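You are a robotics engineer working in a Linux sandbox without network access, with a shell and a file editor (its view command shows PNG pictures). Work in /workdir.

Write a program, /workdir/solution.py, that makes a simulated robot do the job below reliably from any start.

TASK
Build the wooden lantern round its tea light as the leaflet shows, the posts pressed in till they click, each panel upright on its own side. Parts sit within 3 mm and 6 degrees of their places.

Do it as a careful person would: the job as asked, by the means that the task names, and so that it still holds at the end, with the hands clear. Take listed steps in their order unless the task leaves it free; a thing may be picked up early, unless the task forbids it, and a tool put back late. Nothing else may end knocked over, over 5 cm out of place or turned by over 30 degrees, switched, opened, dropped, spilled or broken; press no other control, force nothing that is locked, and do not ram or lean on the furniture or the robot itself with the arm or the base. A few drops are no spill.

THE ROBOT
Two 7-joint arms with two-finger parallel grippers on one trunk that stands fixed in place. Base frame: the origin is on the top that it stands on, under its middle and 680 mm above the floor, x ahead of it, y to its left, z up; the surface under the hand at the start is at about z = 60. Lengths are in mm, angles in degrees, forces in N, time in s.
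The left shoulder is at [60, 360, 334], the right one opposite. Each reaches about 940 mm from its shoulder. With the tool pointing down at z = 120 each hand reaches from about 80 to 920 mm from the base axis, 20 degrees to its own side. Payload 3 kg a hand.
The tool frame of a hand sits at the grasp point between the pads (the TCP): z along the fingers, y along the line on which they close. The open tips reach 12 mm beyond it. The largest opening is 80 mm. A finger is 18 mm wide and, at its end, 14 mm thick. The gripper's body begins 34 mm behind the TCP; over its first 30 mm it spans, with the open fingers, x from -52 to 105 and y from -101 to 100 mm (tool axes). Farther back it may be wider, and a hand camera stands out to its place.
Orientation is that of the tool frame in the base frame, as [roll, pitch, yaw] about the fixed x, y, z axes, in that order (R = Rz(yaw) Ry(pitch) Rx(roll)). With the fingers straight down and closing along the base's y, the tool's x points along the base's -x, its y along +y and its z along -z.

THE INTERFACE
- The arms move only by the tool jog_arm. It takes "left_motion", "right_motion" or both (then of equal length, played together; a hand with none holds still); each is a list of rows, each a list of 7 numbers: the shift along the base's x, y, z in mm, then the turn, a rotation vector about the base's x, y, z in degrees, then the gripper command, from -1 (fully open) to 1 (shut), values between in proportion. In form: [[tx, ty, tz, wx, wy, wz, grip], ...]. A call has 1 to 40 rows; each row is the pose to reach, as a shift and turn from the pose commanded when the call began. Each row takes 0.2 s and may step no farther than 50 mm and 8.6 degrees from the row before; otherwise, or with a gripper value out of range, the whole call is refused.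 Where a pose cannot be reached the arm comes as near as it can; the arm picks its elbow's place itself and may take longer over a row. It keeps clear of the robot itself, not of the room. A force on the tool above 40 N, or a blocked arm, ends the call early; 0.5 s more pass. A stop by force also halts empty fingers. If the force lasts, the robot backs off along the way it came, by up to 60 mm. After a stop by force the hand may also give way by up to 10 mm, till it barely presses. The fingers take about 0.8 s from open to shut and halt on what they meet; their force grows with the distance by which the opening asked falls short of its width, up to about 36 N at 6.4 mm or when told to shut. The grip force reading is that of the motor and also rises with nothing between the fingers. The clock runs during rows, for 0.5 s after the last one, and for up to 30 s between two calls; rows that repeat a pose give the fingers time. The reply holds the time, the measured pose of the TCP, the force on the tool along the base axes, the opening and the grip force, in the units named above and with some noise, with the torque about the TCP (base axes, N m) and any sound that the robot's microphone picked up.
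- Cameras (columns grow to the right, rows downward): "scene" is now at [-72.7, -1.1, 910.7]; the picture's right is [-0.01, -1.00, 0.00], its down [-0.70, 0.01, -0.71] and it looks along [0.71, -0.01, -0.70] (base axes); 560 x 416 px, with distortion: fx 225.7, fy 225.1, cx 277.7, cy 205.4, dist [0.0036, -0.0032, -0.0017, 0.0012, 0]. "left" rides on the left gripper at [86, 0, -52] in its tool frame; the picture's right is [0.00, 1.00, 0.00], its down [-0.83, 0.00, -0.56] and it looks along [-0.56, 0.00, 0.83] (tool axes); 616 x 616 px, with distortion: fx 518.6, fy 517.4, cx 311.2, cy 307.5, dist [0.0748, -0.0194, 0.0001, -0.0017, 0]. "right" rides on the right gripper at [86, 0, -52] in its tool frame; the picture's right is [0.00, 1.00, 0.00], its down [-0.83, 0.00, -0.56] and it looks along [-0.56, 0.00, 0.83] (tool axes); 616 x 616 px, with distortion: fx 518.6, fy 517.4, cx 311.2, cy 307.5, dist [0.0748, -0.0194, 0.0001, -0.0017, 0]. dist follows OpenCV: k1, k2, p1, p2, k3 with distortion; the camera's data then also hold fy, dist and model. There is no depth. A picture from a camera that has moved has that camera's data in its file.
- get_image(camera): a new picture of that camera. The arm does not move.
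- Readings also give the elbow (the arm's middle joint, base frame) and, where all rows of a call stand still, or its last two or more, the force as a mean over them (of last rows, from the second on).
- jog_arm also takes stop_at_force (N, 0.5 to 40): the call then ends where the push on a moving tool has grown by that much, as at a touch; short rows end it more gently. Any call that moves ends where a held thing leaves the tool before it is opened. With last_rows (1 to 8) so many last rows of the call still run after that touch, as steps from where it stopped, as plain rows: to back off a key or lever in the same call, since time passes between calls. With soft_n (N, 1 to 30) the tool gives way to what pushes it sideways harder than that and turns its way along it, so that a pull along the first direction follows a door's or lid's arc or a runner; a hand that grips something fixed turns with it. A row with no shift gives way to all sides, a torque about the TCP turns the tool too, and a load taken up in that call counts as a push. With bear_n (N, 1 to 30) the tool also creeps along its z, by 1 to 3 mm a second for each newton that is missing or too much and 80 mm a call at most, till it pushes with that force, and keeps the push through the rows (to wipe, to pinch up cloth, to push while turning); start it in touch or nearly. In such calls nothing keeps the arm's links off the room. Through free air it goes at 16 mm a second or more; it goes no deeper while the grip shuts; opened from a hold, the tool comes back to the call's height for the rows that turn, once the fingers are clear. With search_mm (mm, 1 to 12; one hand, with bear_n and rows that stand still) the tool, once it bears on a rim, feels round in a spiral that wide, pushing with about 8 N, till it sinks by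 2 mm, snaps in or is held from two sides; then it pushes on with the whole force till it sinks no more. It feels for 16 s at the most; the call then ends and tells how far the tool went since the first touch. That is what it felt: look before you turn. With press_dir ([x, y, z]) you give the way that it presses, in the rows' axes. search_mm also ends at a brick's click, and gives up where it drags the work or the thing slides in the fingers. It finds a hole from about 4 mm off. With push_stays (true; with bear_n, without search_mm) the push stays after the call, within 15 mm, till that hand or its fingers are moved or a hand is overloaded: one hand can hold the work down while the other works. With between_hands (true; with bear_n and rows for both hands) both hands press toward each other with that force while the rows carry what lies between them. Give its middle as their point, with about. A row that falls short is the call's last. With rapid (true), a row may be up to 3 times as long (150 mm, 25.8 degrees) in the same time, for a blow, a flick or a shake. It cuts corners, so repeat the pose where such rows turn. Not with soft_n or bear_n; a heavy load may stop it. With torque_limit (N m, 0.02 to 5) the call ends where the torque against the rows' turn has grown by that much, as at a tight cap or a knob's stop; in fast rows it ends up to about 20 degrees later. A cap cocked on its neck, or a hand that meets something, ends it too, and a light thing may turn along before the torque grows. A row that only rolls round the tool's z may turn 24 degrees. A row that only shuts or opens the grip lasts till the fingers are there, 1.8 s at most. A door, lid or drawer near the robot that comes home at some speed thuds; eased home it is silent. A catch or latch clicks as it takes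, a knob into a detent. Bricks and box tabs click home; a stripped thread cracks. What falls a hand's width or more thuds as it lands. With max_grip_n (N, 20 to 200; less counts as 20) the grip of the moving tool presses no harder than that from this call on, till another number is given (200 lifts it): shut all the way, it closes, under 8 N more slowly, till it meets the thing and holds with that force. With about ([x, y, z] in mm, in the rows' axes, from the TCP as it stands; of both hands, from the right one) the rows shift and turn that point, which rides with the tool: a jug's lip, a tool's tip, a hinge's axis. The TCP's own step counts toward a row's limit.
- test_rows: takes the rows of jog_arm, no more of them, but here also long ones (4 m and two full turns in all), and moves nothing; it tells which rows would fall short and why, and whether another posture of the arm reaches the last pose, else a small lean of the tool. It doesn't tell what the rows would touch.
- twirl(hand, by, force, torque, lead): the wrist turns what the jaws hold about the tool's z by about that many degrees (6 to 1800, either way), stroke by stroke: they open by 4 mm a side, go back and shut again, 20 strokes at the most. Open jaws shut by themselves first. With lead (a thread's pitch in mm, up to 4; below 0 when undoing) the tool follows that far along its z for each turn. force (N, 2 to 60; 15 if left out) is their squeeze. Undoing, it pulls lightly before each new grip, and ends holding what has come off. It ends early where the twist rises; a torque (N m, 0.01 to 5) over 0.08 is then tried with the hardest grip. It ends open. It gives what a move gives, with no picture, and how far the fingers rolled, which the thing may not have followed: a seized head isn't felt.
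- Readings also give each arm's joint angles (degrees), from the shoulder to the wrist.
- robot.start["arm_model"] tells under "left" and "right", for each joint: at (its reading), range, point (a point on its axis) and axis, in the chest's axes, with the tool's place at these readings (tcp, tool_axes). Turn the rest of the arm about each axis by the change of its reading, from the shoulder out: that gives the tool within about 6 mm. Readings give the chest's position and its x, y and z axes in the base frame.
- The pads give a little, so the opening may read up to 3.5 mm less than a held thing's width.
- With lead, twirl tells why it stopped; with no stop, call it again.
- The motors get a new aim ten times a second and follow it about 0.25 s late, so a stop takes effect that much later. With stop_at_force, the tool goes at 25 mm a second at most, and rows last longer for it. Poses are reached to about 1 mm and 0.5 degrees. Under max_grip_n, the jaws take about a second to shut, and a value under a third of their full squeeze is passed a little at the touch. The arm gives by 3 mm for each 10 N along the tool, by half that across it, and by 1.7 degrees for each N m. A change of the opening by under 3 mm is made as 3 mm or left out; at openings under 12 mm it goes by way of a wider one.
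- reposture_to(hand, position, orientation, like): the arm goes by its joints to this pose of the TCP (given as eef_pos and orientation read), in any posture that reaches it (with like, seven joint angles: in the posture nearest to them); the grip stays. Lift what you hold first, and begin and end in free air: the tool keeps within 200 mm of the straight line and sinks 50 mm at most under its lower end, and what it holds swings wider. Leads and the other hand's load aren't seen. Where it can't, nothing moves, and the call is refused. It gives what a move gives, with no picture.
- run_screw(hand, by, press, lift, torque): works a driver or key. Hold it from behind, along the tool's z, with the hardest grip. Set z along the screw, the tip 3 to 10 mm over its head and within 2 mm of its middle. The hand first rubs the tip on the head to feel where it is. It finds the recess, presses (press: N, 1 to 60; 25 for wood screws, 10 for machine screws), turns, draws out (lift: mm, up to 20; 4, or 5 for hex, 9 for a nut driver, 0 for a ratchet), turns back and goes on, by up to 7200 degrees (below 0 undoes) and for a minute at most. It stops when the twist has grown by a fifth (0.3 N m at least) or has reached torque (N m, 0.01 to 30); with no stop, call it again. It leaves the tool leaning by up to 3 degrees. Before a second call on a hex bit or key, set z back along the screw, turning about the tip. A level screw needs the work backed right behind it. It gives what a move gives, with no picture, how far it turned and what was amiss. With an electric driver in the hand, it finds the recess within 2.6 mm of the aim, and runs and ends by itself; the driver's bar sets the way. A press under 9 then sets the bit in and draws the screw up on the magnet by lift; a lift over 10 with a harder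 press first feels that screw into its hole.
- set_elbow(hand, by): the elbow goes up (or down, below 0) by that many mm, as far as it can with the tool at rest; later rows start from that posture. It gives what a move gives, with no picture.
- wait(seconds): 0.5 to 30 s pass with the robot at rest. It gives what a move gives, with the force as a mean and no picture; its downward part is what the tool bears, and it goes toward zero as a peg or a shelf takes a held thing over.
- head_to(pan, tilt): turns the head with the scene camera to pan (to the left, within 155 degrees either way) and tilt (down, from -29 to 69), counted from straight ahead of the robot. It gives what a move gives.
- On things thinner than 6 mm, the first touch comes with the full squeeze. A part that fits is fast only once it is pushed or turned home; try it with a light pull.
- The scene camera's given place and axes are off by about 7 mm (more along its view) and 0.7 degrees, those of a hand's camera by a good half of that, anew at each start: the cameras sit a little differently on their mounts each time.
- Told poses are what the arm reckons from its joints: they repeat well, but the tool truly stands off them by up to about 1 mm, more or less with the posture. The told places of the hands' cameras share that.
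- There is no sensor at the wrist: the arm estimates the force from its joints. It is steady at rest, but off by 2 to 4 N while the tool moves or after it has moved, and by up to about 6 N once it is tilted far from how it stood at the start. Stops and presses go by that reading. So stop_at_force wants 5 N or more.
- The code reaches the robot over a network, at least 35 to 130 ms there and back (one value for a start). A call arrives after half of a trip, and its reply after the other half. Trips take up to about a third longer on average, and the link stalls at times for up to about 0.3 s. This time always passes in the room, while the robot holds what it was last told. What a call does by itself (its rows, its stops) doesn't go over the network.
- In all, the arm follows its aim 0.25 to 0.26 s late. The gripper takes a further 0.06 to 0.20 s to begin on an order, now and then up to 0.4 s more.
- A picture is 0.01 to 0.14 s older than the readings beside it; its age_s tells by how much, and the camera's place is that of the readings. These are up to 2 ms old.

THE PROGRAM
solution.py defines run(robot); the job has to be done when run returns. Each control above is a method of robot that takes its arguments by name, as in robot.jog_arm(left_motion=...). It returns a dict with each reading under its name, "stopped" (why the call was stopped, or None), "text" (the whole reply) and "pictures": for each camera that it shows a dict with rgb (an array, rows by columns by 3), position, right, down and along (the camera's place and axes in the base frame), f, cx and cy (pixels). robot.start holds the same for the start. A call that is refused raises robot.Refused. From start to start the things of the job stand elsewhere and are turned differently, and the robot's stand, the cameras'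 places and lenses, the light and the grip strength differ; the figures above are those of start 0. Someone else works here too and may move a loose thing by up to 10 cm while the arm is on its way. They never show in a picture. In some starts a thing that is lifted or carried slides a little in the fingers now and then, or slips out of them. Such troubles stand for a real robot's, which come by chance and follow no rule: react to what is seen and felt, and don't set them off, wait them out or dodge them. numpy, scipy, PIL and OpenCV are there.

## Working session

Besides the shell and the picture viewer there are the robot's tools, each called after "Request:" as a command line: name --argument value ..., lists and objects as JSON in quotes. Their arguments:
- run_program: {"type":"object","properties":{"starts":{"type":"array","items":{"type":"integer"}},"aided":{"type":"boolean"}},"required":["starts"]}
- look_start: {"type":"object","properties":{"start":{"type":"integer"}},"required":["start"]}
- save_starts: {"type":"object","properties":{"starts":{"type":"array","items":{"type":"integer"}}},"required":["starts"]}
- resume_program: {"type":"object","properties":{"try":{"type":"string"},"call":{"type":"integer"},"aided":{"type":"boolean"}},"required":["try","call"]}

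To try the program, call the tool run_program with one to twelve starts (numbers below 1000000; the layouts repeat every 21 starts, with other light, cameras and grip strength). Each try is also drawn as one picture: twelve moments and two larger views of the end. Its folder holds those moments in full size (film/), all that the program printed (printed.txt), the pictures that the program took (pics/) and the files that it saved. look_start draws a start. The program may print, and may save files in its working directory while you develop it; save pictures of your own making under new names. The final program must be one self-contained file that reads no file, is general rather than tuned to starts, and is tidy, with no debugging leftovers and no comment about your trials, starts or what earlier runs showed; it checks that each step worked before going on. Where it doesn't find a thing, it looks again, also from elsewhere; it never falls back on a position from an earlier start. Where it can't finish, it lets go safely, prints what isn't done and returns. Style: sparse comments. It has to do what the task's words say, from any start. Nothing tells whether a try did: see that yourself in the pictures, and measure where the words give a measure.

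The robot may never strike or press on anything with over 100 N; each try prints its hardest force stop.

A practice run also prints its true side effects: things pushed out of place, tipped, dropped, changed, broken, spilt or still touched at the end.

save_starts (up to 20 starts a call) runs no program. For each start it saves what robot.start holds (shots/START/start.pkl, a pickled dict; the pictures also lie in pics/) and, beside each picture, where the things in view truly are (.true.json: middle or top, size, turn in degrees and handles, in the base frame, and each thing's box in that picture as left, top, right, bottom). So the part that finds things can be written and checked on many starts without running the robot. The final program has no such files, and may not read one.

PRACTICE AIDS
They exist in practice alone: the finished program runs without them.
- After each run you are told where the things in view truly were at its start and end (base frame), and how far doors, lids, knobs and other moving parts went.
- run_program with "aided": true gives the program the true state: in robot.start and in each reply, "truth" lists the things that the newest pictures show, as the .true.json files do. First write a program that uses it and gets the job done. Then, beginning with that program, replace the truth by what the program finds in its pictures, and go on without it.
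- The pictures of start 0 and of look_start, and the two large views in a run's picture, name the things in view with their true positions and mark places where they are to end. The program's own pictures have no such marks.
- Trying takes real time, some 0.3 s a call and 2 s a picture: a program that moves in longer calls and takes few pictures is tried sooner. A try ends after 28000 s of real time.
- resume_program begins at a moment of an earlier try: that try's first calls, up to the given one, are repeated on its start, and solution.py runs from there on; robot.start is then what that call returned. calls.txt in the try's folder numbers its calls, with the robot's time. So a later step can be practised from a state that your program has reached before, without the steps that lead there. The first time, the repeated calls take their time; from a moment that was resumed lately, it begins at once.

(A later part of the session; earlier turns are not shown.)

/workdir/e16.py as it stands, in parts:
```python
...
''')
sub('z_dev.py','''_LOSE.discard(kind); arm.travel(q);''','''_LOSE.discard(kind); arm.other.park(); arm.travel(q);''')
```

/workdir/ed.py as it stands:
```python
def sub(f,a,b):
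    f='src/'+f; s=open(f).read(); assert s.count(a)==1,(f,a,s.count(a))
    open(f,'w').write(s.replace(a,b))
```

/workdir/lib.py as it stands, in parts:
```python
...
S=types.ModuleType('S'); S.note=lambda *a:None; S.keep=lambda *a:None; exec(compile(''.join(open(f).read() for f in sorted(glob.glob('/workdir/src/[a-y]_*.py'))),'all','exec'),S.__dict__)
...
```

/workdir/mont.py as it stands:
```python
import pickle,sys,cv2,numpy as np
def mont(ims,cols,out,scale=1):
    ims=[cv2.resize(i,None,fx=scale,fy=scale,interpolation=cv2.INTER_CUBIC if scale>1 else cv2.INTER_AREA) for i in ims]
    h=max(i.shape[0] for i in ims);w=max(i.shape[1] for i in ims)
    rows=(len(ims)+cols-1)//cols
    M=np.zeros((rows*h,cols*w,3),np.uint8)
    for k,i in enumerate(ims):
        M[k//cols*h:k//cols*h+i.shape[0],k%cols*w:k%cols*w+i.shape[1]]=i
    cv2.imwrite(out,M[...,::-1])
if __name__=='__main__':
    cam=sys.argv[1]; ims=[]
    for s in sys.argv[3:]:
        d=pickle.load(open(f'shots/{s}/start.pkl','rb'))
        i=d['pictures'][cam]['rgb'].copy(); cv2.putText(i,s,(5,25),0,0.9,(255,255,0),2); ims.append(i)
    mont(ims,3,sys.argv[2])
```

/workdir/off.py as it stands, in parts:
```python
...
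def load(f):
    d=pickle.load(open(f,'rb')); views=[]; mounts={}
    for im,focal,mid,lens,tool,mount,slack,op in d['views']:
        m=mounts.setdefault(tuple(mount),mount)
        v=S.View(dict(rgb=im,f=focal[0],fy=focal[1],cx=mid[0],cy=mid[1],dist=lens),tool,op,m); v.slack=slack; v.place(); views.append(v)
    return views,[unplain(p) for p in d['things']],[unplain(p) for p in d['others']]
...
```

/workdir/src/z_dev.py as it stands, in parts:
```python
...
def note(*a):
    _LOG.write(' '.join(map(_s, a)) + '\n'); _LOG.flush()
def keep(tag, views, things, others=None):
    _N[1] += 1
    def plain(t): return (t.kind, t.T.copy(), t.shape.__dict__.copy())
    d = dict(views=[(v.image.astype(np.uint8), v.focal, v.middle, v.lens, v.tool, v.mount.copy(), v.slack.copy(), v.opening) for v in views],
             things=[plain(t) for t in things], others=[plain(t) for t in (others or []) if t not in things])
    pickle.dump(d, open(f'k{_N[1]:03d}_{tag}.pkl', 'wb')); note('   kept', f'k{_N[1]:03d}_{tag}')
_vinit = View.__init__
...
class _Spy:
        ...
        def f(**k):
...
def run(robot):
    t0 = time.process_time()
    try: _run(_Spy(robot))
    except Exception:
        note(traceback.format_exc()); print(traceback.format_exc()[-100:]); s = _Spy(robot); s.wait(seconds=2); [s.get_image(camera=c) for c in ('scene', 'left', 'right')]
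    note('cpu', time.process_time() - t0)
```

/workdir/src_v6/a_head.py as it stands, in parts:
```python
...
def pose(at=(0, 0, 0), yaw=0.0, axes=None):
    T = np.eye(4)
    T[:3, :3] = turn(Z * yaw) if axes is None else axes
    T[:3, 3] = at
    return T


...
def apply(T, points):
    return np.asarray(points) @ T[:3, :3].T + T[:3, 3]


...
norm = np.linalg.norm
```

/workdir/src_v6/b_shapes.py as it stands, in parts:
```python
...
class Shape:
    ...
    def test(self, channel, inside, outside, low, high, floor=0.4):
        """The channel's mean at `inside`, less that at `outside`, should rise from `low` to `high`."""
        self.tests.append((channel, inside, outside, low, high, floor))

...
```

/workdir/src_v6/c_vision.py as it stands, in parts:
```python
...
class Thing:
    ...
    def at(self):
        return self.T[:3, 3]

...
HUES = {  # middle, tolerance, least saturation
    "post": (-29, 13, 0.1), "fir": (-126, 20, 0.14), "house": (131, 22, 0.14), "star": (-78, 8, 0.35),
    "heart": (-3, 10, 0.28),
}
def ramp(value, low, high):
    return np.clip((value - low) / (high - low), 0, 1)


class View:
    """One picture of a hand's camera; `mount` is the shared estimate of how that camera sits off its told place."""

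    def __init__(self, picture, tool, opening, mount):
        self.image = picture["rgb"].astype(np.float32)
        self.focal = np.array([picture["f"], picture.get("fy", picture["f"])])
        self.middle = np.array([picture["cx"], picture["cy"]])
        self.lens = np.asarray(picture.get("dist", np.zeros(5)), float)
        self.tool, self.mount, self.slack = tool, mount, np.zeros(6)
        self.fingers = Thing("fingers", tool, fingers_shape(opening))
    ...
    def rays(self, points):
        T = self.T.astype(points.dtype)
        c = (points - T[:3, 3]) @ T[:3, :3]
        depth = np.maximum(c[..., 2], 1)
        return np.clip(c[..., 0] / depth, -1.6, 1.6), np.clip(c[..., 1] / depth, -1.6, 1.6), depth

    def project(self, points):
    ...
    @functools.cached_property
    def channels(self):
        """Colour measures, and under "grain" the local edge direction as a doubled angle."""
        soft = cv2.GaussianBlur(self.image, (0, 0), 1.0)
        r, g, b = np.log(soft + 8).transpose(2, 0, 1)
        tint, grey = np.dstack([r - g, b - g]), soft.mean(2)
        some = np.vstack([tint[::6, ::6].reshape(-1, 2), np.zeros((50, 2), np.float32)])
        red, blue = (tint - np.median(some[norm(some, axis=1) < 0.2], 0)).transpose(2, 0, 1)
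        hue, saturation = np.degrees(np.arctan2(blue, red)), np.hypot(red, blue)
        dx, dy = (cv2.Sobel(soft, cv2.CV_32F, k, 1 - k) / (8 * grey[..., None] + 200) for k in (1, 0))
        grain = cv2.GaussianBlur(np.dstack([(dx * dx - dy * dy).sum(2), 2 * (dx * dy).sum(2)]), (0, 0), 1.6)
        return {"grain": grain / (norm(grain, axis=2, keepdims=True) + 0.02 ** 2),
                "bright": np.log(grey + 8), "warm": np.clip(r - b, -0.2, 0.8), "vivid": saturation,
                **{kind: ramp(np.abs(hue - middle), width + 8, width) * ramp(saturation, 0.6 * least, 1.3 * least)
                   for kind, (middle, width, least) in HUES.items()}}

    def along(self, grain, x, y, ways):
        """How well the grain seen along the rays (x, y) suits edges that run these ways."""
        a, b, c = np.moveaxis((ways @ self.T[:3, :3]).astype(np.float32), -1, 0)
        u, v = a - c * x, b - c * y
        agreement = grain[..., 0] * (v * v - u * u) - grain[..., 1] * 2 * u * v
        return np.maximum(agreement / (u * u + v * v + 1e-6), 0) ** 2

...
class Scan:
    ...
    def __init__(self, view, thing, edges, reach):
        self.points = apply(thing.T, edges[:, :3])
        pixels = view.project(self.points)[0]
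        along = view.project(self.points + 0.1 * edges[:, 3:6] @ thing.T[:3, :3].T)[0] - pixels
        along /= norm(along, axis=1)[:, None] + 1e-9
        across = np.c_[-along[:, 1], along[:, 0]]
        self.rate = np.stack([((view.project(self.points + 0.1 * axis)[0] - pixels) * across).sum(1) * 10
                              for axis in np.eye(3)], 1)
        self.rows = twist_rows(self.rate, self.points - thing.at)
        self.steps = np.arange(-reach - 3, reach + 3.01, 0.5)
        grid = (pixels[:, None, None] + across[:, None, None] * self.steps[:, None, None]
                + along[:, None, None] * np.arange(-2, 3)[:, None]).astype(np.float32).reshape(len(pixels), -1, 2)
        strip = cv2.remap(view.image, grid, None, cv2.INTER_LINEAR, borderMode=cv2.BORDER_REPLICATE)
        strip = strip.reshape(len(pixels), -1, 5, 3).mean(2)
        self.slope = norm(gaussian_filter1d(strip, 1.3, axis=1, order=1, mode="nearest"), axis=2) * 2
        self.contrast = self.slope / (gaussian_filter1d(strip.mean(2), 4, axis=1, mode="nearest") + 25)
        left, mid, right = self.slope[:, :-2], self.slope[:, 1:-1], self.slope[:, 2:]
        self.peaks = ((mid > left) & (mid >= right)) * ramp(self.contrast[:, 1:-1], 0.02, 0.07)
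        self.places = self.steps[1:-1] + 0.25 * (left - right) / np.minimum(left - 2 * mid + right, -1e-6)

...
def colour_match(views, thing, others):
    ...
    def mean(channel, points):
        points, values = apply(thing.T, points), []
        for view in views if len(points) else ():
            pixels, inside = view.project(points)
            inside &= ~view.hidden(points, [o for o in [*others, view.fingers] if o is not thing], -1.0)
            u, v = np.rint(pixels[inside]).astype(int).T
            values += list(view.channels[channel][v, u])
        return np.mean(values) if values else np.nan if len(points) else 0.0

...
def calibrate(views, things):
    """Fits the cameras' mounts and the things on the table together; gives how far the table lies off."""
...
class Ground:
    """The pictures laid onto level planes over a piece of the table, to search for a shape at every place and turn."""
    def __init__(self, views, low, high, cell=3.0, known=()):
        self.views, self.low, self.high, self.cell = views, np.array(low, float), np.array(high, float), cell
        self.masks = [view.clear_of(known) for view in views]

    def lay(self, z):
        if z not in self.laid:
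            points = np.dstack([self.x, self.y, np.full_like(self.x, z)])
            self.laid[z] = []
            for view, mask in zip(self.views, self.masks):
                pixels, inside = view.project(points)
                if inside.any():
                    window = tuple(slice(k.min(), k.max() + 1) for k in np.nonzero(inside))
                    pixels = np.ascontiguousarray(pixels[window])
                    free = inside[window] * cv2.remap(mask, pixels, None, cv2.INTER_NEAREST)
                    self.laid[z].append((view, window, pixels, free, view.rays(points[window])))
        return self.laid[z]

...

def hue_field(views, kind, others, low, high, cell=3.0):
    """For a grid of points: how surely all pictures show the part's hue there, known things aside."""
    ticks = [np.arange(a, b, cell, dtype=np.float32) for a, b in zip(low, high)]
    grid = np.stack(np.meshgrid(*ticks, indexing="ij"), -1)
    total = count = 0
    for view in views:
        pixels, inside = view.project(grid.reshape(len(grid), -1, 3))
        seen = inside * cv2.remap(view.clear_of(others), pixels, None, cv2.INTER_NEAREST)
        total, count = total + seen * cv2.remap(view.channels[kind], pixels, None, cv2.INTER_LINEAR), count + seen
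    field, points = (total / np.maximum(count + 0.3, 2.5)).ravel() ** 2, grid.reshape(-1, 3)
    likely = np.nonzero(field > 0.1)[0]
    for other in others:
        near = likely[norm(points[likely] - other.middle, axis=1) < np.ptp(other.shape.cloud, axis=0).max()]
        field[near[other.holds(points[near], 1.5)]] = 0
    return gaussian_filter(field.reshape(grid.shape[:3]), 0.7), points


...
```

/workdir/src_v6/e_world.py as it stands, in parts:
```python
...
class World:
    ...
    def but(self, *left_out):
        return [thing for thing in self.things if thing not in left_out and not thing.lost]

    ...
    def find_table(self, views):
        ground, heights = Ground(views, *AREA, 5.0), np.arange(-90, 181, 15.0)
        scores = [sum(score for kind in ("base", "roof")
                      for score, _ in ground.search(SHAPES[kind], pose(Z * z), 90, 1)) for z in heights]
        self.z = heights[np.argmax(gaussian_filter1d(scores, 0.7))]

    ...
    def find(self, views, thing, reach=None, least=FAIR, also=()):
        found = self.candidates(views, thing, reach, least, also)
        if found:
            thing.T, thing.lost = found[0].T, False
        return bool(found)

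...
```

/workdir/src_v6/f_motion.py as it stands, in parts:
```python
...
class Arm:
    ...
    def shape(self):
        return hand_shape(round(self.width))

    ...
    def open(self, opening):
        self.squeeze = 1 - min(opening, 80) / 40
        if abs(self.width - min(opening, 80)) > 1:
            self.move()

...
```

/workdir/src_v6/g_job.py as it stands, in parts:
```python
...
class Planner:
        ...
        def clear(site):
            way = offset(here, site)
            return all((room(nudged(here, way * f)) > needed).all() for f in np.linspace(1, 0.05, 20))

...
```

Request:
run_program --starts '[210,211,212,213,214,215,216,217,218,219,220,221]'

```text
start 210: the program ran to its end; ended at 968 s after 580 calls; force stops 0; side effects: none; picture: runs/027_start210/film.png
truly, at the start (base frame, mm): lantern base middle [876.0, 58.0, 66.0], turned 86.0 degrees; battery tea light middle [664.0, -14.0, 78.0], turned 26.0 degrees; fir panel middle [622.0, 153.0, 109.0], turned 96.0 degrees; house panel middle [612.0, 257.0, 109.0], turned 96.0 degrees; star panel middle [663.0, -257.0, 109.0], turned 111.0 degrees; heart panel middle [625.0, -160.0, 109.0], turned 111.0 degrees; lantern roof middle [841.0, 255.0, 77.0], turned -40.0 degrees; corner post middle [838.0, -247.0, 118.0], turned 93.0 degrees; corner post middle [778.0, -250.0, 118.0], turned 93.0 degrees; corner post middle [835.0, -187.0, 118.0], turned 93.0 degrees; corner post middle [775.0, -190.0, 118.0], turned 93.0 degrees; panel holder middle [617.0, 205.0, 71.0], turned 96.0 degrees; panel holder middle [644.0, -209.0, 71.0], turned 111.0 degrees; leaflet middle [456.0, -40.0, 193.0], turned 93.0 degrees; post holder middle [806.0, -218.0, 71.0], turned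 93.0 degrees; letter t type middle [695.0, -410.0, 72.0], turned 83.0 degrees
truly, at the end (base frame, mm): lantern base middle [737.0, 74.0, 66.0], turned 83.0 degrees; house panel middle [742.0, 116.0, 117.0], turned -7.0 degrees; heart panel middle [695.0, 80.0, 117.0], turned 83.0 degrees; lantern roof middle [737.0, 74.0, 179.0], turned -97.0 degrees; corner post middle [700.0, 121.0, 117.0], turned 84.0 degrees; corner post middle [784.0, 111.0, 117.0], turned -7.0 degrees; corner post middle [690.0, 38.0, 117.0], turned 83.0 degrees; corner post middle [773.0, 28.0, 117.0], turned -7.0 degrees; leaflet middle [506.0, -650.0, 193.0], turned 90.0 degrees
Setback: the tea light slipped out of the fingers.
Setback: the roof slipped out of the fingers.
The lantern is built.

start 211: the simulator could not run this start; take another

start 212: the program ran to its end; ended at 977 s after 618 calls; force stops 0; side effects: none; picture: runs/027_start212/film.png
truly, at the start (base frame, mm): lantern base middle [776.0, 89.0, 66.0], turned -64.0 degrees; battery tea light middle [641.0, 2.0, 78.0], turned -134.0 degrees; fir panel middle [624.0, 174.0, 109.0], turned 98.0 degrees; house panel middle [610.0, 278.0, 109.0], turned 98.0 degrees; star panel middle [601.0, -218.0, 109.0], turned 87.0 degrees; heart panel middle [607.0, -114.0, 109.0], turned 87.0 degrees; lantern roof middle [832.0, 257.0, 77.0], turned -157.0 degrees; corner post middle [802.0, -242.0, 118.0], turned 103.0 degrees; corner post middle [744.0, -255.0, 118.0], turned 103.0 degrees; corner post middle [789.0, -183.0, 118.0], turned 103.0 degrees; corner post middle [730.0, -197.0, 118.0], turned 103.0 degrees; leaflet middle [506.0, -650.0, 193.0], turned 90.0 degrees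; panel holder middle [617.0, 226.0, 71.0], turned 98.0 degrees; foiled travel journal middle [485.0, -940.0, 67.0], turned 94.0 degrees; leaflet middle [436.0, 10.0, 193.0], turned 90.0 degrees; letter a type middle [683.0, -590.0, 72.0], turned 99.0 degrees
truly, at the end (base frame, mm): lantern base middle [634.0, 27.0, 66.0], turned -61.0 degrees; house panel middle [614.0, 63.0, 117.0], turned 29.0 degrees; heart panel middle [598.0, 6.0, 117.0], turned 119.0 degrees; lantern roof middle [635.0, 26.0, 179.0], turned -151.0 degrees; corner post middle [618.0, -30.0, 117.0], turned 119.0 degrees; corner post middle [651.0, 84.0, 117.0], turned 119.0 degrees; corner post middle [691.0, 10.0, 117.0], turned 119.0 degrees; corner post middle [577.0, 43.0, 117.0], turned 29.0 degrees; leaflet middle [506.0, -650.0, 193.0], turned 90.0 degrees
Setback: the post slipped out of the fingers.
Setback: the post slipped out of the fingers.
Setback: the fir slipped out of the fingers.
The lantern is built.

start 213: the program ran to its end; ended at 677 s after 462 calls; force stops 0; side effects: none; picture: runs/027_start213/film.png
truly, at the start (base frame, mm): lantern base middle [197.0, -19.0, 6.0], turned -132.0 degrees; battery tea light middle [402.0, -55.0, 18.0], turned -21.0 degrees; fir panel middle [423.0, -222.0, 49.0], turned -122.0 degrees; house panel middle [367.0, -310.0, 49.0], turned -122.0 degrees; star panel middle [367.0, 234.0, 49.0], turned -83.0 degrees; heart panel middle [379.0, 131.0, 49.0], turned -83.0 degrees; lantern roof middle [218.0, -228.0, 17.0], turned -103.0 degrees; corner post middle [166.0, 205.0, 58.0], turned -101.0 degrees; corner post middle [225.0, 194.0, 58.0], turned -101.0 degrees; corner post middle [155.0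, 146.0, 58.0], turned -101.0 degrees; corner post middle [214.0, 135.0, 58.0], turned -101.0 degrees; leaflet middle [609.0, -70.0, 133.0], turned -90.0 degrees; panel holder middle [373.0, 183.0, 11.0], turned -83.0 degrees; panel holder middle [395.0, -266.0, 11.0], turned -122.0 degrees; letter t type middle [355.0, 360.0, 12.0], turned -97.0 degrees; brass heart middle [367.0, 420.0, 12.0], turned -86.0 degrees
truly, at the end (base frame, mm): lantern base middle [200.0, -17.0, 6.0], turned -131.0 degrees; house panel middle [232.0, -44.0, 57.0], turned -131.0 degrees; star panel middle [168.0, 10.0, 57.0], turned -131.0 degrees; lantern roof middle [200.0, -17.0, 119.0], turned 139.0 degrees; corner post middle [260.0, -13.0, 57.0], turned -41.0 degrees; corner post middle [196.0, 42.0, 57.0], turned -130.0 degrees; corner post middle [205.0, -77.0, 57.0], turned -42.0 degrees; corner post middle [141.0, -22.0, 57.0], turned 49.0 degrees; leaflet middle [544.0, 600.0, 133.0], turned -90.0 degrees
The lantern is built.

start 214: the program ran to its end; ended at 685 s after 442 calls; force stops 0; side effects: none; picture: runs/027_start214/film.png
truly, at the start (base frame, mm): lantern base middle [253.0, -35.0, 6.0], turned 78.0 degrees; battery tea light middle [445.0, -28.0, 18.0], turned -87.0 degrees; fir panel middle [387.0, -196.0, 49.0], turned -106.0 degrees; house panel middle [358.0, -296.0, 49.0], turned -106.0 degrees; star panel middle [367.0, 225.0, 49.0], turned -78.0 degrees; heart panel middle [389.0, 123.0, 49.0], turned -78.0 degrees; lantern roof middle [182.0, -210.0, 17.0], turned 165.0 degrees; corner post middle [211.0, 183.0, 58.0], turned -82.0 degrees; corner post middle [270.0, 191.0, 58.0], turned -82.0 degrees; corner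 post middle [219.0, 124.0, 58.0], turned -82.0 degrees; corner post middle [278.0, 132.0, 58.0], turned -82.0 degrees; leaflet middle [594.0, -69.0, 133.0], turned -85.0 degrees; panel holder middle [372.0, -246.0, 11.0], turned -106.0 degrees; panel holder middle [378.0, 174.0, 11.0], turned -78.0 degrees; letter t type middle [355.0, 360.0, 12.0], turned -97.0 degrees; brass heart middle [367.0, 420.0, 12.0], turned -86.0 degrees
truly, at the end (base frame, mm): lantern base middle [250.0, -34.0, 6.0], turned 77.0 degrees; fir panel middle [209.0, -25.0, 57.0], turned -102.0 degrees; heart panel middle [290.0, -44.0, 57.0], turned -103.0 degrees; lantern roof middle [249.0, -35.0, 119.0], turned 167.0 degrees; corner post middle [300.0, -3.0, 57.0], turned -103.0 degrees; corner post middle [281.0, -84.0, 57.0], turned -13.0 degrees; corner post middle [218.0, 16.0, 57.0], turned -103.0 degrees; corner post middle [199.0, -66.0, 57.0], turned -13.0 degrees; leaflet middle [544.0, 600.0, 133.0], turned -90.0 degrees
The lantern is built.

start 215: the program ran to its end; ended at 695 s after 476 calls; force stops 0; side effects: none; picture: runs/027_start215/film.png
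truly, at the start (base frame, mm): lantern base middle [308.0, -84.0, 6.0], turned 84.0 degrees; battery tea light middle [437.0, -86.0, 18.0], turned 117.0 degrees; fir panel middle [438.0, -237.0, 49.0], turned -102.0 degrees; house panel middle [416.0, -339.0, 49.0], turned -102.0 degrees; star panel middle [450.0, 139.0, 49.0], turned -91.0 degrees; heart panel middle [449.0, 35.0, 49.0], turned -91.0 degrees; lantern roof middle [162.0, -208.0, 17.0], turned 91.0 degrees; corner post middle [262.0, 93.0, 58.0], turned -70.0 degrees; corner post middle [318.0, 113.0, 58.0], turned -70.0 degrees; corner post middle [282.0, 36.0, 58.0], turned -70.0 degrees; corner post middle [339.0, 57.0, 58.0], turned -70.0 degrees; leaflet middle [604.0, -79.0, 133.0], turned -88.0 degrees; panel holder middle [427.0, -288.0, 11.0], turned -102.0 degrees; panel holder middle [450.0, 87.0, 11.0], turned -91.0 degrees
truly, at the end (base frame, mm): lantern base middle [306.0, -84.0, 6.0], turned 84.0 degrees; fir panel middle [348.0, -87.0, 57.0], turned -96.0 degrees; heart panel middle [264.0, -80.0, 57.0], turned -96.0 degrees; lantern roof middle [306.0, -84.0, 119.0], turned 174.0 degrees; corner post middle [352.0, -46.0, 57.0], turned -96.0 degrees; corner post middle [344.0, -130.0, 57.0], turned -96.0 degrees; corner post middle [261.0, -121.0, 57.0], turned -96.0 degrees; corner post middle [269.0, -38.0, 57.0], turned -96.0 degrees; leaflet middle [544.0, 600.0, 133.0], turned -90.0 degrees
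Setback: the roof is not where it was.
The lantern is built.

start 216: the simulator could not run this start; take another

start 217: the program ran to its end; ended at 789 s after 504 calls; force stops 0; side effects: none; picture: runs/027_start217/film.png
truly, at the start (base frame, mm): lantern base middle [242.0, -59.0, 6.0], turned 45.0 degrees; battery tea light middle [461.0, -47.0, 18.0], turned -107.0 degrees; fir panel middle [431.0, -227.0, 49.0], turned -111.0 degrees; house panel middle [394.0, -324.0, 49.0], turned -111.0 degrees; star panel middle [395.0, 168.0, 49.0], turned -67.0 degrees; heart panel middle [436.0, 73.0, 49.0], turned -67.0 degrees; lantern roof middle [250.0, -256.0, 17.0], turned -43.0 degrees; corner post middle [230.0, 202.0, 58.0], turned -91.0 degrees; corner post middle [290.0, 201.0, 58.0], turned -91.0 degrees; corner post middle [229.0, 142.0, 58.0], turned -91.0 degrees; corner post middle [289.0, 141.0, 58.0], turned -91.0 degrees; panel holder middle [413.0, -276.0, 11.0], turned -111.0 degrees; leaflet middle [614.0, -60.0, 133.0], turned -90.0 degrees; leaflet middle [544.0, 600.0, 133.0], turned -90.0 degrees; panel holder middle [416.0, 121.0, 11.0], turned -67.0 degrees; letter t type middle [355.0, 360.0, 12.0], turned -97.0 degrees
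truly, at the end (base frame, mm): lantern base middle [243.0, -56.0, 6.0], turned 44.0 degrees; fir panel middle [214.0, -26.0, 57.0], turned -135.0 degrees; lantern roof middle [242.0, -56.0, 119.0], turned -46.0 degrees; corner post middle [243.0, 3.0, 57.0], turned -46.0 degrees; corner post middle [183.0, -56.0, 57.0], turned -46.0 degrees; corner post middle [302.0, -57.0, 57.0], turned -136.0 degrees; corner post middle [242.0, -116.0, 57.0], turned -136.0 degrees; leaflet middle [544.0, 600.0, 133.0], turned -90.0 degrees
Setback: the post slipped out of the fingers.
The lantern is built.

start 218: the simulator could not run this start; take another

start 219: the program ran to its end; ended at 787 s after 512 calls; force stops 0; side effects: none; picture: runs/027_start219/film.png
truly, at the start (base frame, mm): lantern base middle [235.0, -38.0, 6.0], turned 94.0 degrees; battery tea light middle [390.0, -72.0, 18.0], turned 71.0 degrees; fir panel middle [435.0, -213.0, 49.0], turned -90.0 degrees; house panel middle [435.0, -317.0, 49.0], turned -90.0 degrees; star panel middle [406.0, 246.0, 49.0], turned -91.0 degrees; heart panel middle [404.0, 142.0, 49.0], turned -91.0 degrees; lantern roof middle [195.0, -225.0, 17.0], turned 81.0 degrees; corner post middle [230.0, 184.0, 58.0], turned -54.0 degrees; corner post middle [278.0, 220.0, 58.0], turned -54.0 degrees; corner post middle [265.0, 136.0, 58.0], turned -54.0 degrees; corner post middle [314.0, 172.0, 58.0], turned -54.0 degrees; leaflet middle [606.0, -181.0, 133.0], turned -89.0 degrees; panel holder middle [435.0, -265.0, 11.0], turned -90.0 degrees; leaflet middle [544.0, 600.0, 133.0], turned -90.0 degrees; brass heart middle [367.0, 420.0, 12.0], turned -86.0 degrees; letter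 t type middle [355.0, 360.0, 12.0], turned -97.0 degrees
truly, at the end (base frame, mm): lantern base middle [237.0, -41.0, 6.0], turned 93.0 degrees; fir panel middle [195.0, -43.0, 57.0], turned -87.0 degrees; house panel middle [240.0, -83.0, 57.0], turned -177.0 degrees; lantern roof middle [237.0, -41.0, 119.0], turned 3.0 degrees; corner post middle [193.0, -1.0, 57.0], turned 4.0 degrees; corner post middle [277.0, 3.0, 57.0], turned -86.0 degrees; corner post middle [198.0, -85.0, 57.0], turned 3.0 degrees; corner post middle [282.0, -81.0, 57.0], turned 4.0 degrees; leaflet middle [544.0, 600.0, 133.0], turned -90.0 degrees
Setback: the star slipped out of the fingers.
The lantern is built.

start 220: the simulator could not run this start; take another

start 221: the program ran to its end; ended at 711 s after 463 calls; force stops 0; side effects: none; picture: runs/027_start221/film.png
truly, at the start (base frame, mm): lantern base middle [254.0, -21.0, 6.0], turned -117.0 degrees; battery tea light middle [440.0, -18.0, 18.0], turned -92.0 degrees; fir panel middle [416.0, -154.0, 49.0], turned -75.0 degrees; house panel middle [442.0, -254.0, 49.0], turned -75.0 degrees; star panel middle [418.0, 225.0, 49.0], turned -76.0 degrees; heart panel middle [443.0, 124.0, 49.0], turned -76.0 degrees; lantern roof middle [276.0, -285.0, 17.0], turned 67.0 degrees; corner post middle [218.0, 183.0, 58.0], turned -56.0 degrees; corner post middle [268.0, 216.0, 58.0], turned -56.0 degrees; corner post middle [251.0, 133.0, 58.0], turned -56.0 degrees; corner post middle [301.0, 166.0, 58.0], turned -56.0 degrees; leaflet middle [604.0, -117.0, 133.0], turned -88.0 degrees; panel holder middle [430.0, 175.0, 11.0], turned -76.0 degrees; letter t type middle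 [355.0, 360.0, 12.0], turned -97.0 degrees; panel holder middle [429.0, -204.0, 11.0], turned -75.0 degrees; brass heart middle [367.0, 420.0, 12.0], turned -86.0 degrees
truly, at the end (base frame, mm): lantern base middle [254.0, -22.0, 6.0], turned -117.0 degrees; house panel middle [291.0, -41.0, 57.0], turned -117.0 degrees; star panel middle [216.0, -3.0, 57.0], turned -117.0 degrees; lantern roof middle [254.0, -23.0, 119.0], turned 63.0 degrees; corner post middle [235.0, 34.0, 57.0], turned -27.0 degrees; corner post middle [310.0, -4.0, 57.0], turned -117.0 degrees; corner post middle [272.0, -79.0, 57.0], turned -27.0 degrees; corner post middle [197.0, -41.0, 57.0], turned -27.0 degrees; leaflet middle [544.0, 600.0, 133.0], turned -90.0 degrees
The lantern is built.
```

```bash
cd /workdir; python st.py 027; ls -d runs/027*; for s in 211 216 218 220; do ls runs/027_start$s 2>/dev/null | wc -l; tail -n 3 runs/027_start$s/log.txt 2>/dev/null | cut -c1-200; done; df -h /workdir | tail -1; free -g | head -2; du -sh runs
```

```text
start210 teL6 [#57 SLIP jz187] teL6r REF#99 SLIDE poR6 poR3 s poR3 s poR2 fiL2 hoL0 s stR2 heL1 roL2 [#521 SLIP jz125] roL2r cpu 186 | The lantern is built.
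start211  | 
start212 teL1 SLIDE poR0 [#130 SLIP jz203] poL6r [#170 SLIP jz205] poL6r poR0 poR1 poR1 fiL0 [#387 SLIP jz183] fiL0r hoL0 s stR0 heR0 roL1 cpu 177 | The lantern is built.
start213 teL2 poR3 poR3 s poR1 s poR3 s fiL2 hoL1 stR3 heR1 roL2 cpu 116 | The lantern is built.
start214 teL2 poR3 poR2 poR1 poR1 s fiL1 hoL0 stR1 heR1 roL2 cpu 122 | The lantern is built.
start215 teL1 poL1 poL1 poL2 poR1 fiL0 hoL2 stL1 heL0 roL3 [#418 roof is not where it was ] roL2 cpu 128 | The lantern is built.
start216  | 
start217 teL3 poL3 poR3 poR1 poR1 [#221 SLIP jz135] poL5r fiL1 s hoL1 stR1 heL1 roL1 cpu 136 | The lantern is built.
start218  | 
start219 teL1 poL3 s poR2 poR1 poR1 s fiL1 hoL2 s stR1 [#356 SLIP jz135] stL4r heR1 roL2 cpu 134 | The lantern is built.
start220  | 
start221 teL2 poR2 poR2 poR1 s poR1 fiL1 hoL1 stR1 heR1 roL2 cpu 118 | The lantern is built.
runs/027_start210
runs/027_start211
runs/027_start212
runs/027_start213
runs/027_start214
runs/027_start215
runs/027_start216
runs/027_start217
runs/027_start218
runs/027_start219
runs/027_start220
runs/027_start221
4
   find panel holder 0.67 [ 447.04 -232.29   10.69] [0. 0. 1.] 84.82
   find panel holder 0.54 [394.43 124.48  10.22] [ 0. -0.  1.] -74.00
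   find panel holder 0.37 [426.23 133.61  10.06] [ 0. -0.  1.] -74.01
4
   find post 0.76 [138.49 113.78  56.77] [0. 0. 1.] 10.09
   find post 0.75 [200.08 125.15  57.26] [-0. -0.  1.] 9.53
   find post 0.75 [200.08 125.15  57.26] [-0. -0.  1.] 9.53
4
   find leaflet 0.94 [541.59 594.75 133.76] [-0.  0.  1.] -90.04
   find leaflet 0.46 [592.75 -31.77 134.28] [0. 0. 1.] -92.60
   find leaflet 0.46 [592.75 -31.77 134.28] [0. 0. 1.] -92.60
4
   find house 0.77 [ 406.98 -328.9    49.3 ] [0.01 0.   1.  ] -91.33
   find house 0.33 [ 407.39 -290.62   48.84] [0. 0. 1.] 89.10
   find star 0.81 [364.65 187.11  48.4 ] [0. 0. 1.] -83.46
/dev/vda        252G   23G   59G  28% /
               total        used        free      shared  buff/cache   available
Mem:               3           0           2           0           1           3
21G	runs
```

```bash
cd /workdir && cat > t24.py <<'EOF'
import resource
def peak(): return resource.getrusage(resource.RUSAGE_SELF).ru_maxrss//1024
from off import *
print('import',peak())
views,things,_=load(sys.argv[1]); print('load',len(views),peak())
for v in views: v.channels
print('channels',peak(), {k:(a.dtype.name) for k,a in views[0].channels.items()})
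w=S.World(); t0=time.process_time(); w.find_table(views[:8]); print('table',w.z,peak(),round(time.process_time()-t0,1))
w.z=[t for t in things if t.kind=='base'][0].at[2]; sc=[]
S.note=lambda *a: sc.append(round(a[2],2))
w.things=[S.Thing(k,S.pose()) for k in S.KIT]
for t in w.things: t.lost=True
for t in w.things:
    t0=time.process_time(); sc.clear(); w.find(views,t); print(t.kind,sc[:1],peak(),round(time.process_time()-t0,1),end=' | ')
S.calibrate(views,w.but()); print('cal',peak())
EOF
python t24.py runs/027_start213/k001_survey.pkl; ls -la runs/027_start211/.link runs/027_start216/.link runs/027_start213/.link 2>&1 | head -20
```

```text
import 84
load 12 171
channels 388 {'grain': 'float32', 'bright': 'float32', 'warm': 'float32', 'vivid': 'float32', 'post': 'float32', 'fir': 'float32', 'house': 'float32', 'star': 'float32', 'heart': 'float32'}
table 0.0 389 3.9
leaflet [np.float64(0.94)] 530 2.2 | leaflet [np.float64(0.9)] 531 2.1 | post holder [np.float64(0.78)] 531 1.7 | panel holder [np.float64(0.81)] 531 2.1 | panel holder [np.float64(0.75)] 531 1.3 | base [np.float64(0.92)] 531 1.5 | roof [np.float64(0.94)] 531 1.3 | tea light [np.float64(0.89)] 531 0.6 | fir [np.float64(0.82)] 531 1.4 | house [np.float64(0.85)] 531 1.4 | star [np.float64(0.81)] 531 1.6 | heart [np.float64(0.87)] 531 1.4 | post [np.float64(0.86)] 531 1.0 | post [np.float64(0.86)] 531 0.8 | post [np.float64(0.85)] 531 0.4 | post [np.float64(0.82)] 531 0.2 | cal 531
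ls: cannot access 'runs/027_start213/.link': No such file or directory
runs/027_start211/.link:
total 232
drwxr-xr-x 2 agent agent 4096 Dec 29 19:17 .
drwxr-xr-x 4 agent agent 4096 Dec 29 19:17 ..
-rw-r--r-- 1 agent agent 3018 Jan  1  1970 answer0
-rw-r--r-- 1 agent agent 1791 Jan  1  1970 answer1
-rw-r--r-- 1 agent agent 1699 Jan  1  1970 answer10
-rw-r--r-- 1 agent agent   86 Jan  1  1970 answer11
-rw-r--r-- 1 agent agent 1547 Jan  1  1970 answer12
-rw-r--r-- 1 agent agent 1697 Jan  1  1970 answer13
-rw-r--r-- 1 agent agent   86 Jan  1  1970 answer14
-rw-r--r-- 1 agent agent 1543 Jan  1  1970 answer15
-rw-r--r-- 1 agent agent 1577 Jan  1  1970 answer16
-rw-r--r-- 1 agent agent 1703 Jan  1  1970 answer17
-rw-r--r-- 1 agent agent   88 Jan  1  1970 answer18
-rw-r--r-- 1 agent agent 1561 Jan  1  1970 answer19
-rw-r--r-- 1 agent agent 1541 Jan  1  1970 answer2
-rw-r--r-- 1 agent agent 1707 Jan  1  1970 answer20
-rw-r--r-- 1 agent agent   88 Jan  1  1970 answer21
```

```bash
cd /workdir && cat > t25.py <<'EOF'
from off import *
views,things,_=load(sys.argv[1]); w=S.World(); w.z=[t for t in things if t.kind=='base'][0].at[2]
old=S.Ground.search
def search(self,*a,**k):
    r=old(self,*a,**k)
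    laid=sum(x.nbytes for L in self.laid.values() for e in L for x in (e[2],e[3],*e[4]))
    print(self.x.shape,'z',len(self.laid),'laid',laid>>20,'layers',len(self.layers),sum(a.nbytes for a in self.layers.values())>>20, {a.dtype.name for a in self.layers.values()})
    return r
S.Ground.search=search
for k in ('leaflet','post holder','panel holder','base','roof','tea light','fir'):
    t=S.Thing(k,S.pose()); t.lost=True; w.things=[t]; print(k,end=' '); w.find(views,t)
EOF
python t25.py runs/027_start213/k001_survey.pkl; grep -n "channels\|\.image\|\.free\|uncovered\|clear_of" src/[a-y]_*.py lib.py | cut -c1-170
```

```text
leaflet (296, 571) z 15 laid 85 layers 136 87 {'float32'}
post holder (400, 410) z 2 laid 26 layers 12 7 {'float32'}
panel holder (418, 428) z 2 laid 27 layers 11 7 {'float32'}
base (404, 414) z 3 laid 40 layers 21 13 {'float32'}
roof (402, 412) z 4 laid 52 layers 22 13 {'float32'}
tea light (362, 372) z 3 laid 35 layers 14 7 {'float32'}
fir (374, 384) z 4 laid 42 layers 12 6 {'float32'}
src/c_vision.py:42:        self.image = picture["rgb"].astype(np.float32)
src/c_vision.py:53:        self.free = self.uncovered([(self.fingers.T, box) for box in self.fingers.shape.boxes])
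src/c_vision.py:55:    def uncovered(self, boxes):
src/c_vision.py:56:        mask = np.ones(self.image.shape[:2], np.float32)
src/c_vision.py:63:    def clear_of(self, things):
src/c_vision.py:66:        return self.free * self.uncovered(tall)
src/c_vision.py:81:        height, width = self.image.shape[:2]
src/c_vision.py:85:    def channels(self):
src/c_vision.py:87:        soft = cv2.GaussianBlur(self.image, (0, 0), 1.0)
src/c_vision.py:109:        grain = cv2.remap(self.channels["grain"], self.project(points)[0], None, cv2.INTER_LINEAR)
src/c_vision.py:152:        strip = cv2.remap(view.image, grid, None, cv2.INTER_LINEAR, borderMode=cv2.BORDER_REPLICATE)
src/c_vision.py:237:            values += list(view.channels[channel][v, u])
src/c_vision.py:311:        self.masks = [view.clear_of(known) for view in views]
src/c_vision.py:331:                value = cv2.remap(view.channels[what if colour else "grain"], pixels, None, cv2.INTER_LINEAR)
src/c_vision.py:384:        seen = inside * cv2.remap(view.clear_of(others), pixels, None, cv2.INTER_NEAREST)
src/c_vision.py:385:        total, count = total + seen * cv2.remap(view.channels[kind], pixels, None, cv2.INTER_LINEAR), count + seen
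src/h_job.py:362:                                  for spot in self.planner.free_spots(thing) for yaw in range(0, 360, 60)]
lib.py:12:    im=cv2.resize(view.image.astype(np.uint8),None,fx=sc,fy=sc,interpolation=cv2.INTER_CUBIC)
```

```bash
cd /workdir && python t10.py 027 > o1.txt; cat > e17.py <<'EOF'
from ed import sub
sub('c_vision.py','''class View:
''','''def packed(plane):
    """A measure in bytes, to spare memory, with its lowest value and its step."""
    low, step = plane.min(), np.ptp(plane) / 255 + 1e-9
    return np.rint((plane - low) / step).astype(np.uint8), low, step


class View:
''')
sub('c_vision.py','''picture["rgb"].astype(np.float32)''','''np.ascontiguousarray(picture["rgb"], np.uint8)''')
sub('c_vision.py','''np.ones(self.image.shape[:2], np.float32)''','''np.ones(self.image.shape[:2], np.uint8)''')
sub('c_vision.py','''cv2.GaussianBlur(self.image, (0, 0), 1.0)''','''cv2.GaussianBlur(self.image.astype(np.float32), (0, 0), 1.0)''')
sub('c_vision.py','''        return {"grain": grain / (norm(grain, axis=2, keepdims=True) + 0.02 ** 2),
                "bright": np.log(grey + 8), "warm": np.clip(r - b, -0.2, 0.8), "vivid": saturation,
                **{kind: ramp(np.abs(hue - middle), width + 8, width) * ramp(saturation, 0.6 * least, 1.3 * least)
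                   for kind, (middle, width, least) in HUES.items()}}
''','''        planes = {"grain": grain / (norm(grain, axis=2, keepdims=True) + 0.02 ** 2),
                  "bright": np.log(grey + 8), "warm": np.clip(r - b, -0.2, 0.8), "vivid": saturation,
                  **{kind: ramp(np.abs(hue - middle), width + 8, width) * ramp(saturation, 0.6 * least, 1.3 * least)
                     for kind, (middle, width, least) in HUES.items()}}
        return {name: packed(plane) for name, plane in planes.items()}

    def sample(self, channel, pixels):
        plane, low, step = self.channels[channel]
        return low + step * cv2.remap(plane, pixels, None, cv2.INTER_LINEAR).astype(np.float32)
''')
sub('c_vision.py','''        grain = cv2.remap(self.channels["grain"], self.project(points)[0], None, cv2.INTER_LINEAR)
        return self.along(grain, *self.rays(points)[:2], ways)
''','''        return self.along(self.sample("grain", self.project(points)[0]), *self.rays(points)[:2], ways)
''')
sub('c_vision.py','''        strip = strip.reshape(len(pixels), -1, 5, 3).mean(2)
''','''        strip = strip.reshape(len(pixels), -1, 5, 3).mean(2, np.float32)
''')
sub('c_vision.py','''            u, v = np.rint(pixels[inside]).astype(int).T
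            values += list(view.channels[channel][v, u])
''','''            values += list(view.sample(channel, pixels[None].astype(np.float32))[0, inside])
''')
sub('c_vision.py','''seen * cv2.remap(view.channels[kind], pixels, None, cv2.INTER_LINEAR), count + seen''','''seen * view.sample(kind, pixels), count + seen''')
sub('c_vision.py','''    total = count = 0
''','''    total = count = np.float32(0)
''')
s=open('src/c_vision.py').read()
a=s.index('    def lay(self, z):'); b=s.index('def hue_field')
s=s[:a]+'''    def lay(self, z, whats, pad):
        """Layers at height z, in thousandths: colour channels by their names, edge responses by their directions."""
        ticks = [low + self.cell * np.arange(-pad, n + pad) for low, n in zip(self.low, self.size)]
        points = np.stack(np.meshgrid(*ticks, [z], indexing="ij"), -1)[:, :, 0].astype(np.float32)
        count = np.full(points.shape[:2], 1e-3, np.float32)
        totals = {what: np.zeros_like(count) for what in whats}
        for view, mask in zip(self.views, self.masks):
            pixels, inside = view.project(points)
            if inside.any():
                window = tuple(slice(k.min(), k.max() + 1) for k in np.nonzero(inside))
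                pixels, (x, y, _) = np.ascontiguousarray(pixels[window]), view.rays(points[window])
                grain = view.sample("grain", pixels)
                free = inside[window] * cv2.remap(mask, pixels, None, cv2.INTER_NEAREST)
                count[window] += free
                for what, total in totals.items():
                    value = view.sample(what, pixels) if isinstance(what, str) else view.along(grain, x, y, what)
                    total[window] += value * free
        return {what: np.rint(1000 * total / (count if isinstance(what, str) else count + 0.15)).astype(np.int16)
                for what, total in totals.items()}

    def probes(self, shape, marks, T):
        """The layers and cells to read for a shape in pose T: for its edges, then for both sides of each test."""
        d = marks[:, 3:6] @ T[:3, :3].T
        d = d * np.where(d[:, 2] + 1e-3 * d[:, 1] < 0, -1, 1)[:, None]
        heading = np.round(np.arctan2(d[:, 1], d[:, 0]) * 8 / np.pi) * np.pi / 8
        flat = np.hypot(d[:, 0], d[:, 1])
        ways = np.c_[flat * np.cos(heading), flat * np.sin(heading), d[:, 2]].round(1)
        groups = [(marks[:, :3], map(tuple, ways))]
        groups += [(side, itertools.repeat(test[0])) for test in shape.tests for side in test[1:3]]
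        return [[(3 * round(z / 3), what, round(x / self.cell), round(y / self.cell))
                 for (x, y, z), what in zip(apply(T, points), whats)] for points, whats in groups]

    def search(self, shape, rest, period, count=4):
        """The best scores and poses of a shape that lies as `rest` but for its place and its turn about z."""
        R = rest[:3, :3]
        marks = shape.edges[(np.maximum(shape.edges[:, 6:9] @ R[2], shape.edges[:, 9:12] @ R[2]) > 0.3)
                            & (shape.edges[:, 12] == 0)]
        marks = marks[::1 + len(marks) // 70]
        radius = norm(apply(rest, shape.cloud)[:, :2], axis=1).max()
        yaws = np.arange(0, period + 1e-3, min(10, np.degrees(1.4 * self.cell / radius)))
        probes, wanted = [self.probes(shape, marks, pose(yaw=yaw) @ rest) for yaw in yaws], collections.defaultdict(set)
        for z, what, _, _ in itertools.chain(*itertools.chain(*probes)):
            wanted[z].add(what)
        pad = int((radius + 60) / self.cell)
        layers = {z: self.lay(z, whats, pad) for z, whats in wanted.items()}

        def mean(group):
            total = np.zeros(self.size, np.int32)
            for z, what, i, j in group:
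                total += layers[z][what][pad + i:pad + i + self.size[0], pad + j:pad + j + self.size[1]]
            return total / max(1000 * len(group), 1)

        best, best_yaw = np.zeros(self.size), np.zeros(self.size)
        for yaw, (edges, *sides) in zip(yaws, probes):
            score = mean(edges)
            for (*_, low, high, floor), inside, outside in zip(shape.tests, sides[::2], sides[1::2]):
                score *= floor + (1 - floor) * ramp(mean(inside) - mean(outside), low, high)
            best_yaw[score > best] = yaw
            best = np.maximum(best, score)
        cells = np.argwhere((best == maximum_filter(best, 9)) & (best > 0.02))
        cells = sorted(map(tuple, cells), key=lambda c: -best[c])[:count]
        return [(best[c], pose([*(self.low + self.cell * np.array(c)), 0], best_yaw[c]) @ rest) for c in cells]


'''+s[b:]
open('src/c_vision.py','w').write(s)
sub('c_vision.py','''        self.views, self.low, self.high, self.cell = views, np.array(low, float), np.array(high, float), cell
''','''        self.views, self.low, self.cell = views, np.array(low, float), cell
        self.size = tuple(((high - self.low) / cell).astype(int))
''')
sub('z_dev.py','''    note('cpu', time.process_time() - t0)''','''    note('cpu', time.process_time() - t0); note('peak', _peak())''')
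sub('z_dev.py','''def keep(tag''','''def _peak():
    import resource; return resource.getrusage(resource.RUSAGE_SELF).ru_maxrss // 1024
def keep(tag''')
sub('z_dev.py','''note('   kept', f'k{_N[1]:03d}_{tag}')''','''note('   kept', f'k{_N[1]:03d}_{tag}', _peak())''')
EOF
python e17.py && ./build.sh && sed -i "s/a.dtype.name) for/a[0].dtype.name) for/" t24.py && python t24.py runs/027_start213/k001_survey.pkl | sed 's/np.float64//g' | cut -c1-700; python t10.py 027 > o2.txt; paste -d'\n' o1.txt o2.txt | cut -c1-170
```

```text
2285 solution.py
import 84
load 12 103
channels 195 {'grain': 'uint8', 'bright': 'uint8', 'warm': 'uint8', 'vivid': 'uint8', 'post': 'uint8', 'fir': 'uint8', 'house': 'uint8', 'star': 'uint8', 'heart': 'uint8'}
table 0.0 196 3.2
leaflet [(0.94)] 215 1.5 | leaflet [(0.9)] 216 1.7 | post holder [(0.78)] 216 1.6 | panel holder [(0.81)] 216 2.0 | panel holder [(0.75)] 216 1.2 | base [(0.92)] 216 1.5 | roof [(0.94)] 216 1.1 | tea light [(0.89)] 216 0.5 | fir [(0.82)] 216 1.3 | house [(0.85)] 216 1.2 | star [(0.81)] 216 1.5 | heart [(0.87)] 216 1.3 | post [(0.86)] 216 1.0 | post [(0.86)] 216 0.8 | post [(0.84)] 216 0.4 | post [(0.82)] 216 0.2 | cal 216
027_start210 91 78 78 59 70 67 67 84 93 85 76 73 37 79 80 77 75 70 69 78 75 70 75 70 75 [[456.0, -40.0], [506.0, -650.0]]
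027_start210 91 79 79 55 68 68 68 84 93 85 76 74 37 79 80 76 75 70 69 78 75 70 75 70 75 [[456.0, -40.0], [506.0, -650.0]]
027_start212 89 78 35 78 35 44 74 73 73 88 93 86 75 75 78 77 77 74 73 71 74 73 71 75 71 71 [[435.0, 10.0], [507.0, -650.0]]
027_start212 89 78 35 78 35 45 74 73 73 88 93 86 75 76 78 77 77 74 73 71 74 73 71 75 71 71 [[435.0, 10.0], [507.0, -650.0]]
027_start213 92 88 88 76 79 73 38 73 90 92 87 80 83 39 79 85 84 84 80 74 84 80 75 83 80 80 [[544.0, 602.0], [610.0, -70.0]]
027_start213 92 88 88 46 76 79 73 39 73 90 92 87 80 83 39 79 85 84 84 80 74 84 80 75 82 80 80 [[544.0, 602.0], [610.0, -70.0]]
027_start214 92 90 32 90 72 79 74 74 91 93 85 78 77 85 81 81 79 77 74 79 77 77 79 78 78 [[544.0, 601.0], [595.0, -69.0]]
027_start214 92 90 38 90 72 79 74 74 91 93 85 78 77 85 81 81 79 76 74 79 77 76 79 78 78 [[544.0, 601.0], [595.0, -69.0]]
027_start215 92 89 89 36 59 77 74 74 89 91 88 79 77 58 82 75 37 80 79 79 76 79 79 76 79 76 76 [[544.0, 600.0], [604.0, -79.0]]
027_start215 92 89 89 36 59 77 74 74 89 91 88 79 77 58 82 75 37 80 80 79 76 80 79 76 79 76 76 [[544.0, 600.0], [604.0, -79.0]]
027_start217 93 91 32 91 32 73 77 72 72 90 88 86 70 71 36 79 73 81 78 77 75 78 77 75 77 76 77 [[543.0, 601.0], [613.0, -60.0]]
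027_start217 93 91 91 73 77 72 72 90 88 86 70 70 36 80 73 81 78 77 75 78 77 75 77 76 77 [[543.0, 601.0], [613.0, -60.0]]
027_start219 93 89 89 75 80 76 76 90 90 85 72 72 34 83 83 83 81 79 77 81 79 77 79 77 79 [[542.0, 601.0], [606.0, -180.0]]
027_start219 93 89 89 34 75 80 76 76 90 90 85 72 72 36 83 83 83 81 79 77 81 79 77 79 77 80 [[542.0, 601.0], [606.0, -180.0]]
027_start221 94 91 91 49 73 77 75 75 89 90 87 76 76 31 77 78 78 77 76 74 77 76 75 77 75 75 [[543.0, 601.0], [604.0, -117.0]]
027_start221 94 91 91 43 73 77 75 75 89 90 87 76 76 77 78 78 77 76 74 77 76 75 77 75 75 [[543.0, 601.0], [604.0, -117.0]]
```

```bash
cd /workdir && cat src_v6/[a-z]_*.py > /tmp/oldsol.py && head -8 lib.py | cut -c1-200 && cat > t26.py <<'EOF'
from off import *
from multiprocessing import Pool
def one(f):
    views,things,_=load(f); w=S.World(); w.find_table(views[:8]); z=[t for t in things if t.kind=='base'][0].at[2]
    return f'{f.split("start")[1][:3]}:{w.z-z:.0f}'
with Pool(2) as p: print(*p.map(one,sorted(glob.glob('runs/02[017]_start*/k001_survey.pkl'))))
EOF
python t26.py; grep -B7 -A1 "roof is not where" runs/027_start215/log.txt | grep -v kept | cut -c1-150;  grep -A25 "roof is not where" runs/027_start215/log.txt | grep "find\|track" | cut -c1-150
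```

```text
import types,pickle,glob,time,sys,json,os,numpy as np,cv2
from mont import mont
np.set_printoptions(precision=2,suppress=True,linewidth=190)
S=types.ModuleType('S'); S.note=lambda *a:None; S.keep=lambda *a:None; exec(compile(''.join(open(f).read() for f in sorted(glob.glob('/workdir/src/[a-y]_*.py'))),'all','exec'),S.__dict__)
KIND={'lantern base':'base','battery tea light':'tea light','lantern roof':'roof','corner post':'post','panel holder':'panel holder','post holder':'post holder','leaflet':'leaflet',**{n+' panel':n for
def truth_things(tr):
    return [S.Thing(KIND[t['name']],S.pose([*t['centre'][:2],t['foot_top_z'][0]],t['yaw'])) for t in tr if t['name'] in KIND and abs(t['centre'][1])<560]
def survey(s):
112:1 113:1 114:1 115:1 116:1 117:1 118:1 119:1 120:1 121:1 122:0 123:1 124:0 125:0 210:0 212:0 213:1 214:1 215:1 217:2 219:1 221:1
=== plan roof 2.93 left 0 [ 45.5   20.21  31.07 133.73 -23.14  18.29   6.2 ] [ 0.  0. 24.] [-0.   -0.21 -0.98] 24 
  #416 t608.8 jog l [ 0.    0.    0.    0.    0.    0.   -0.15] -> [265.  -80.2 154.1] F [ 0.   0.6 -0.6] w 46.10 0.10  
  #417 t610.0 rep l [265.66 -79.48 194.12] -> [265.  -79.2 194.5] F [-1.  -0.2  0.4] w 46.10 0.10 0.20 
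  #418 t611.8 rep l [ 160.76 -185.84  130.2 ] -> [ 160.7 -186.4  130. ] F [ 0.3  1.1 -0.3] w 46.10 0.00 0.30 
track roof 0.08 178 [-5.73 -5.92  0.1   0.    0.01  2.8 ] [ 155.27 -214.85   -1.26] 3.75
   find roof 0.87 [ 136.69 -159.13   17.31] [0. 0. 1.] 0.69
!!! TROUBLE the roof is not where it was 
  #421 t614.9 jog l [ 0.    0.   21.88  0.    0.    0.   -0.15] -> [ 160.7 -185.3  151.9] F [-0.4 -0.1 -1. ] w 46.10 0.00  
   find roof 0.86 [ 135.9  -159.54   16.5 ] [0. 0. 1.] 0.77
track roof 0.87 178 [ 0.37  0.45  0.95  0.09 -0.09  0.02] [ 136.23 -159.14    0.45] 0.79
track roof 0.84 178 [ 0.09 -0.07 -0.01  0.09 -0.12 -0.05] [ 136.31 -159.21    0.44] 0.74
track roof 0.77 125 [ 0.01 -0.08 -0.03  0.07 -0.01 -0.02] [ 136.33 -159.29    0.41] 0.72
```

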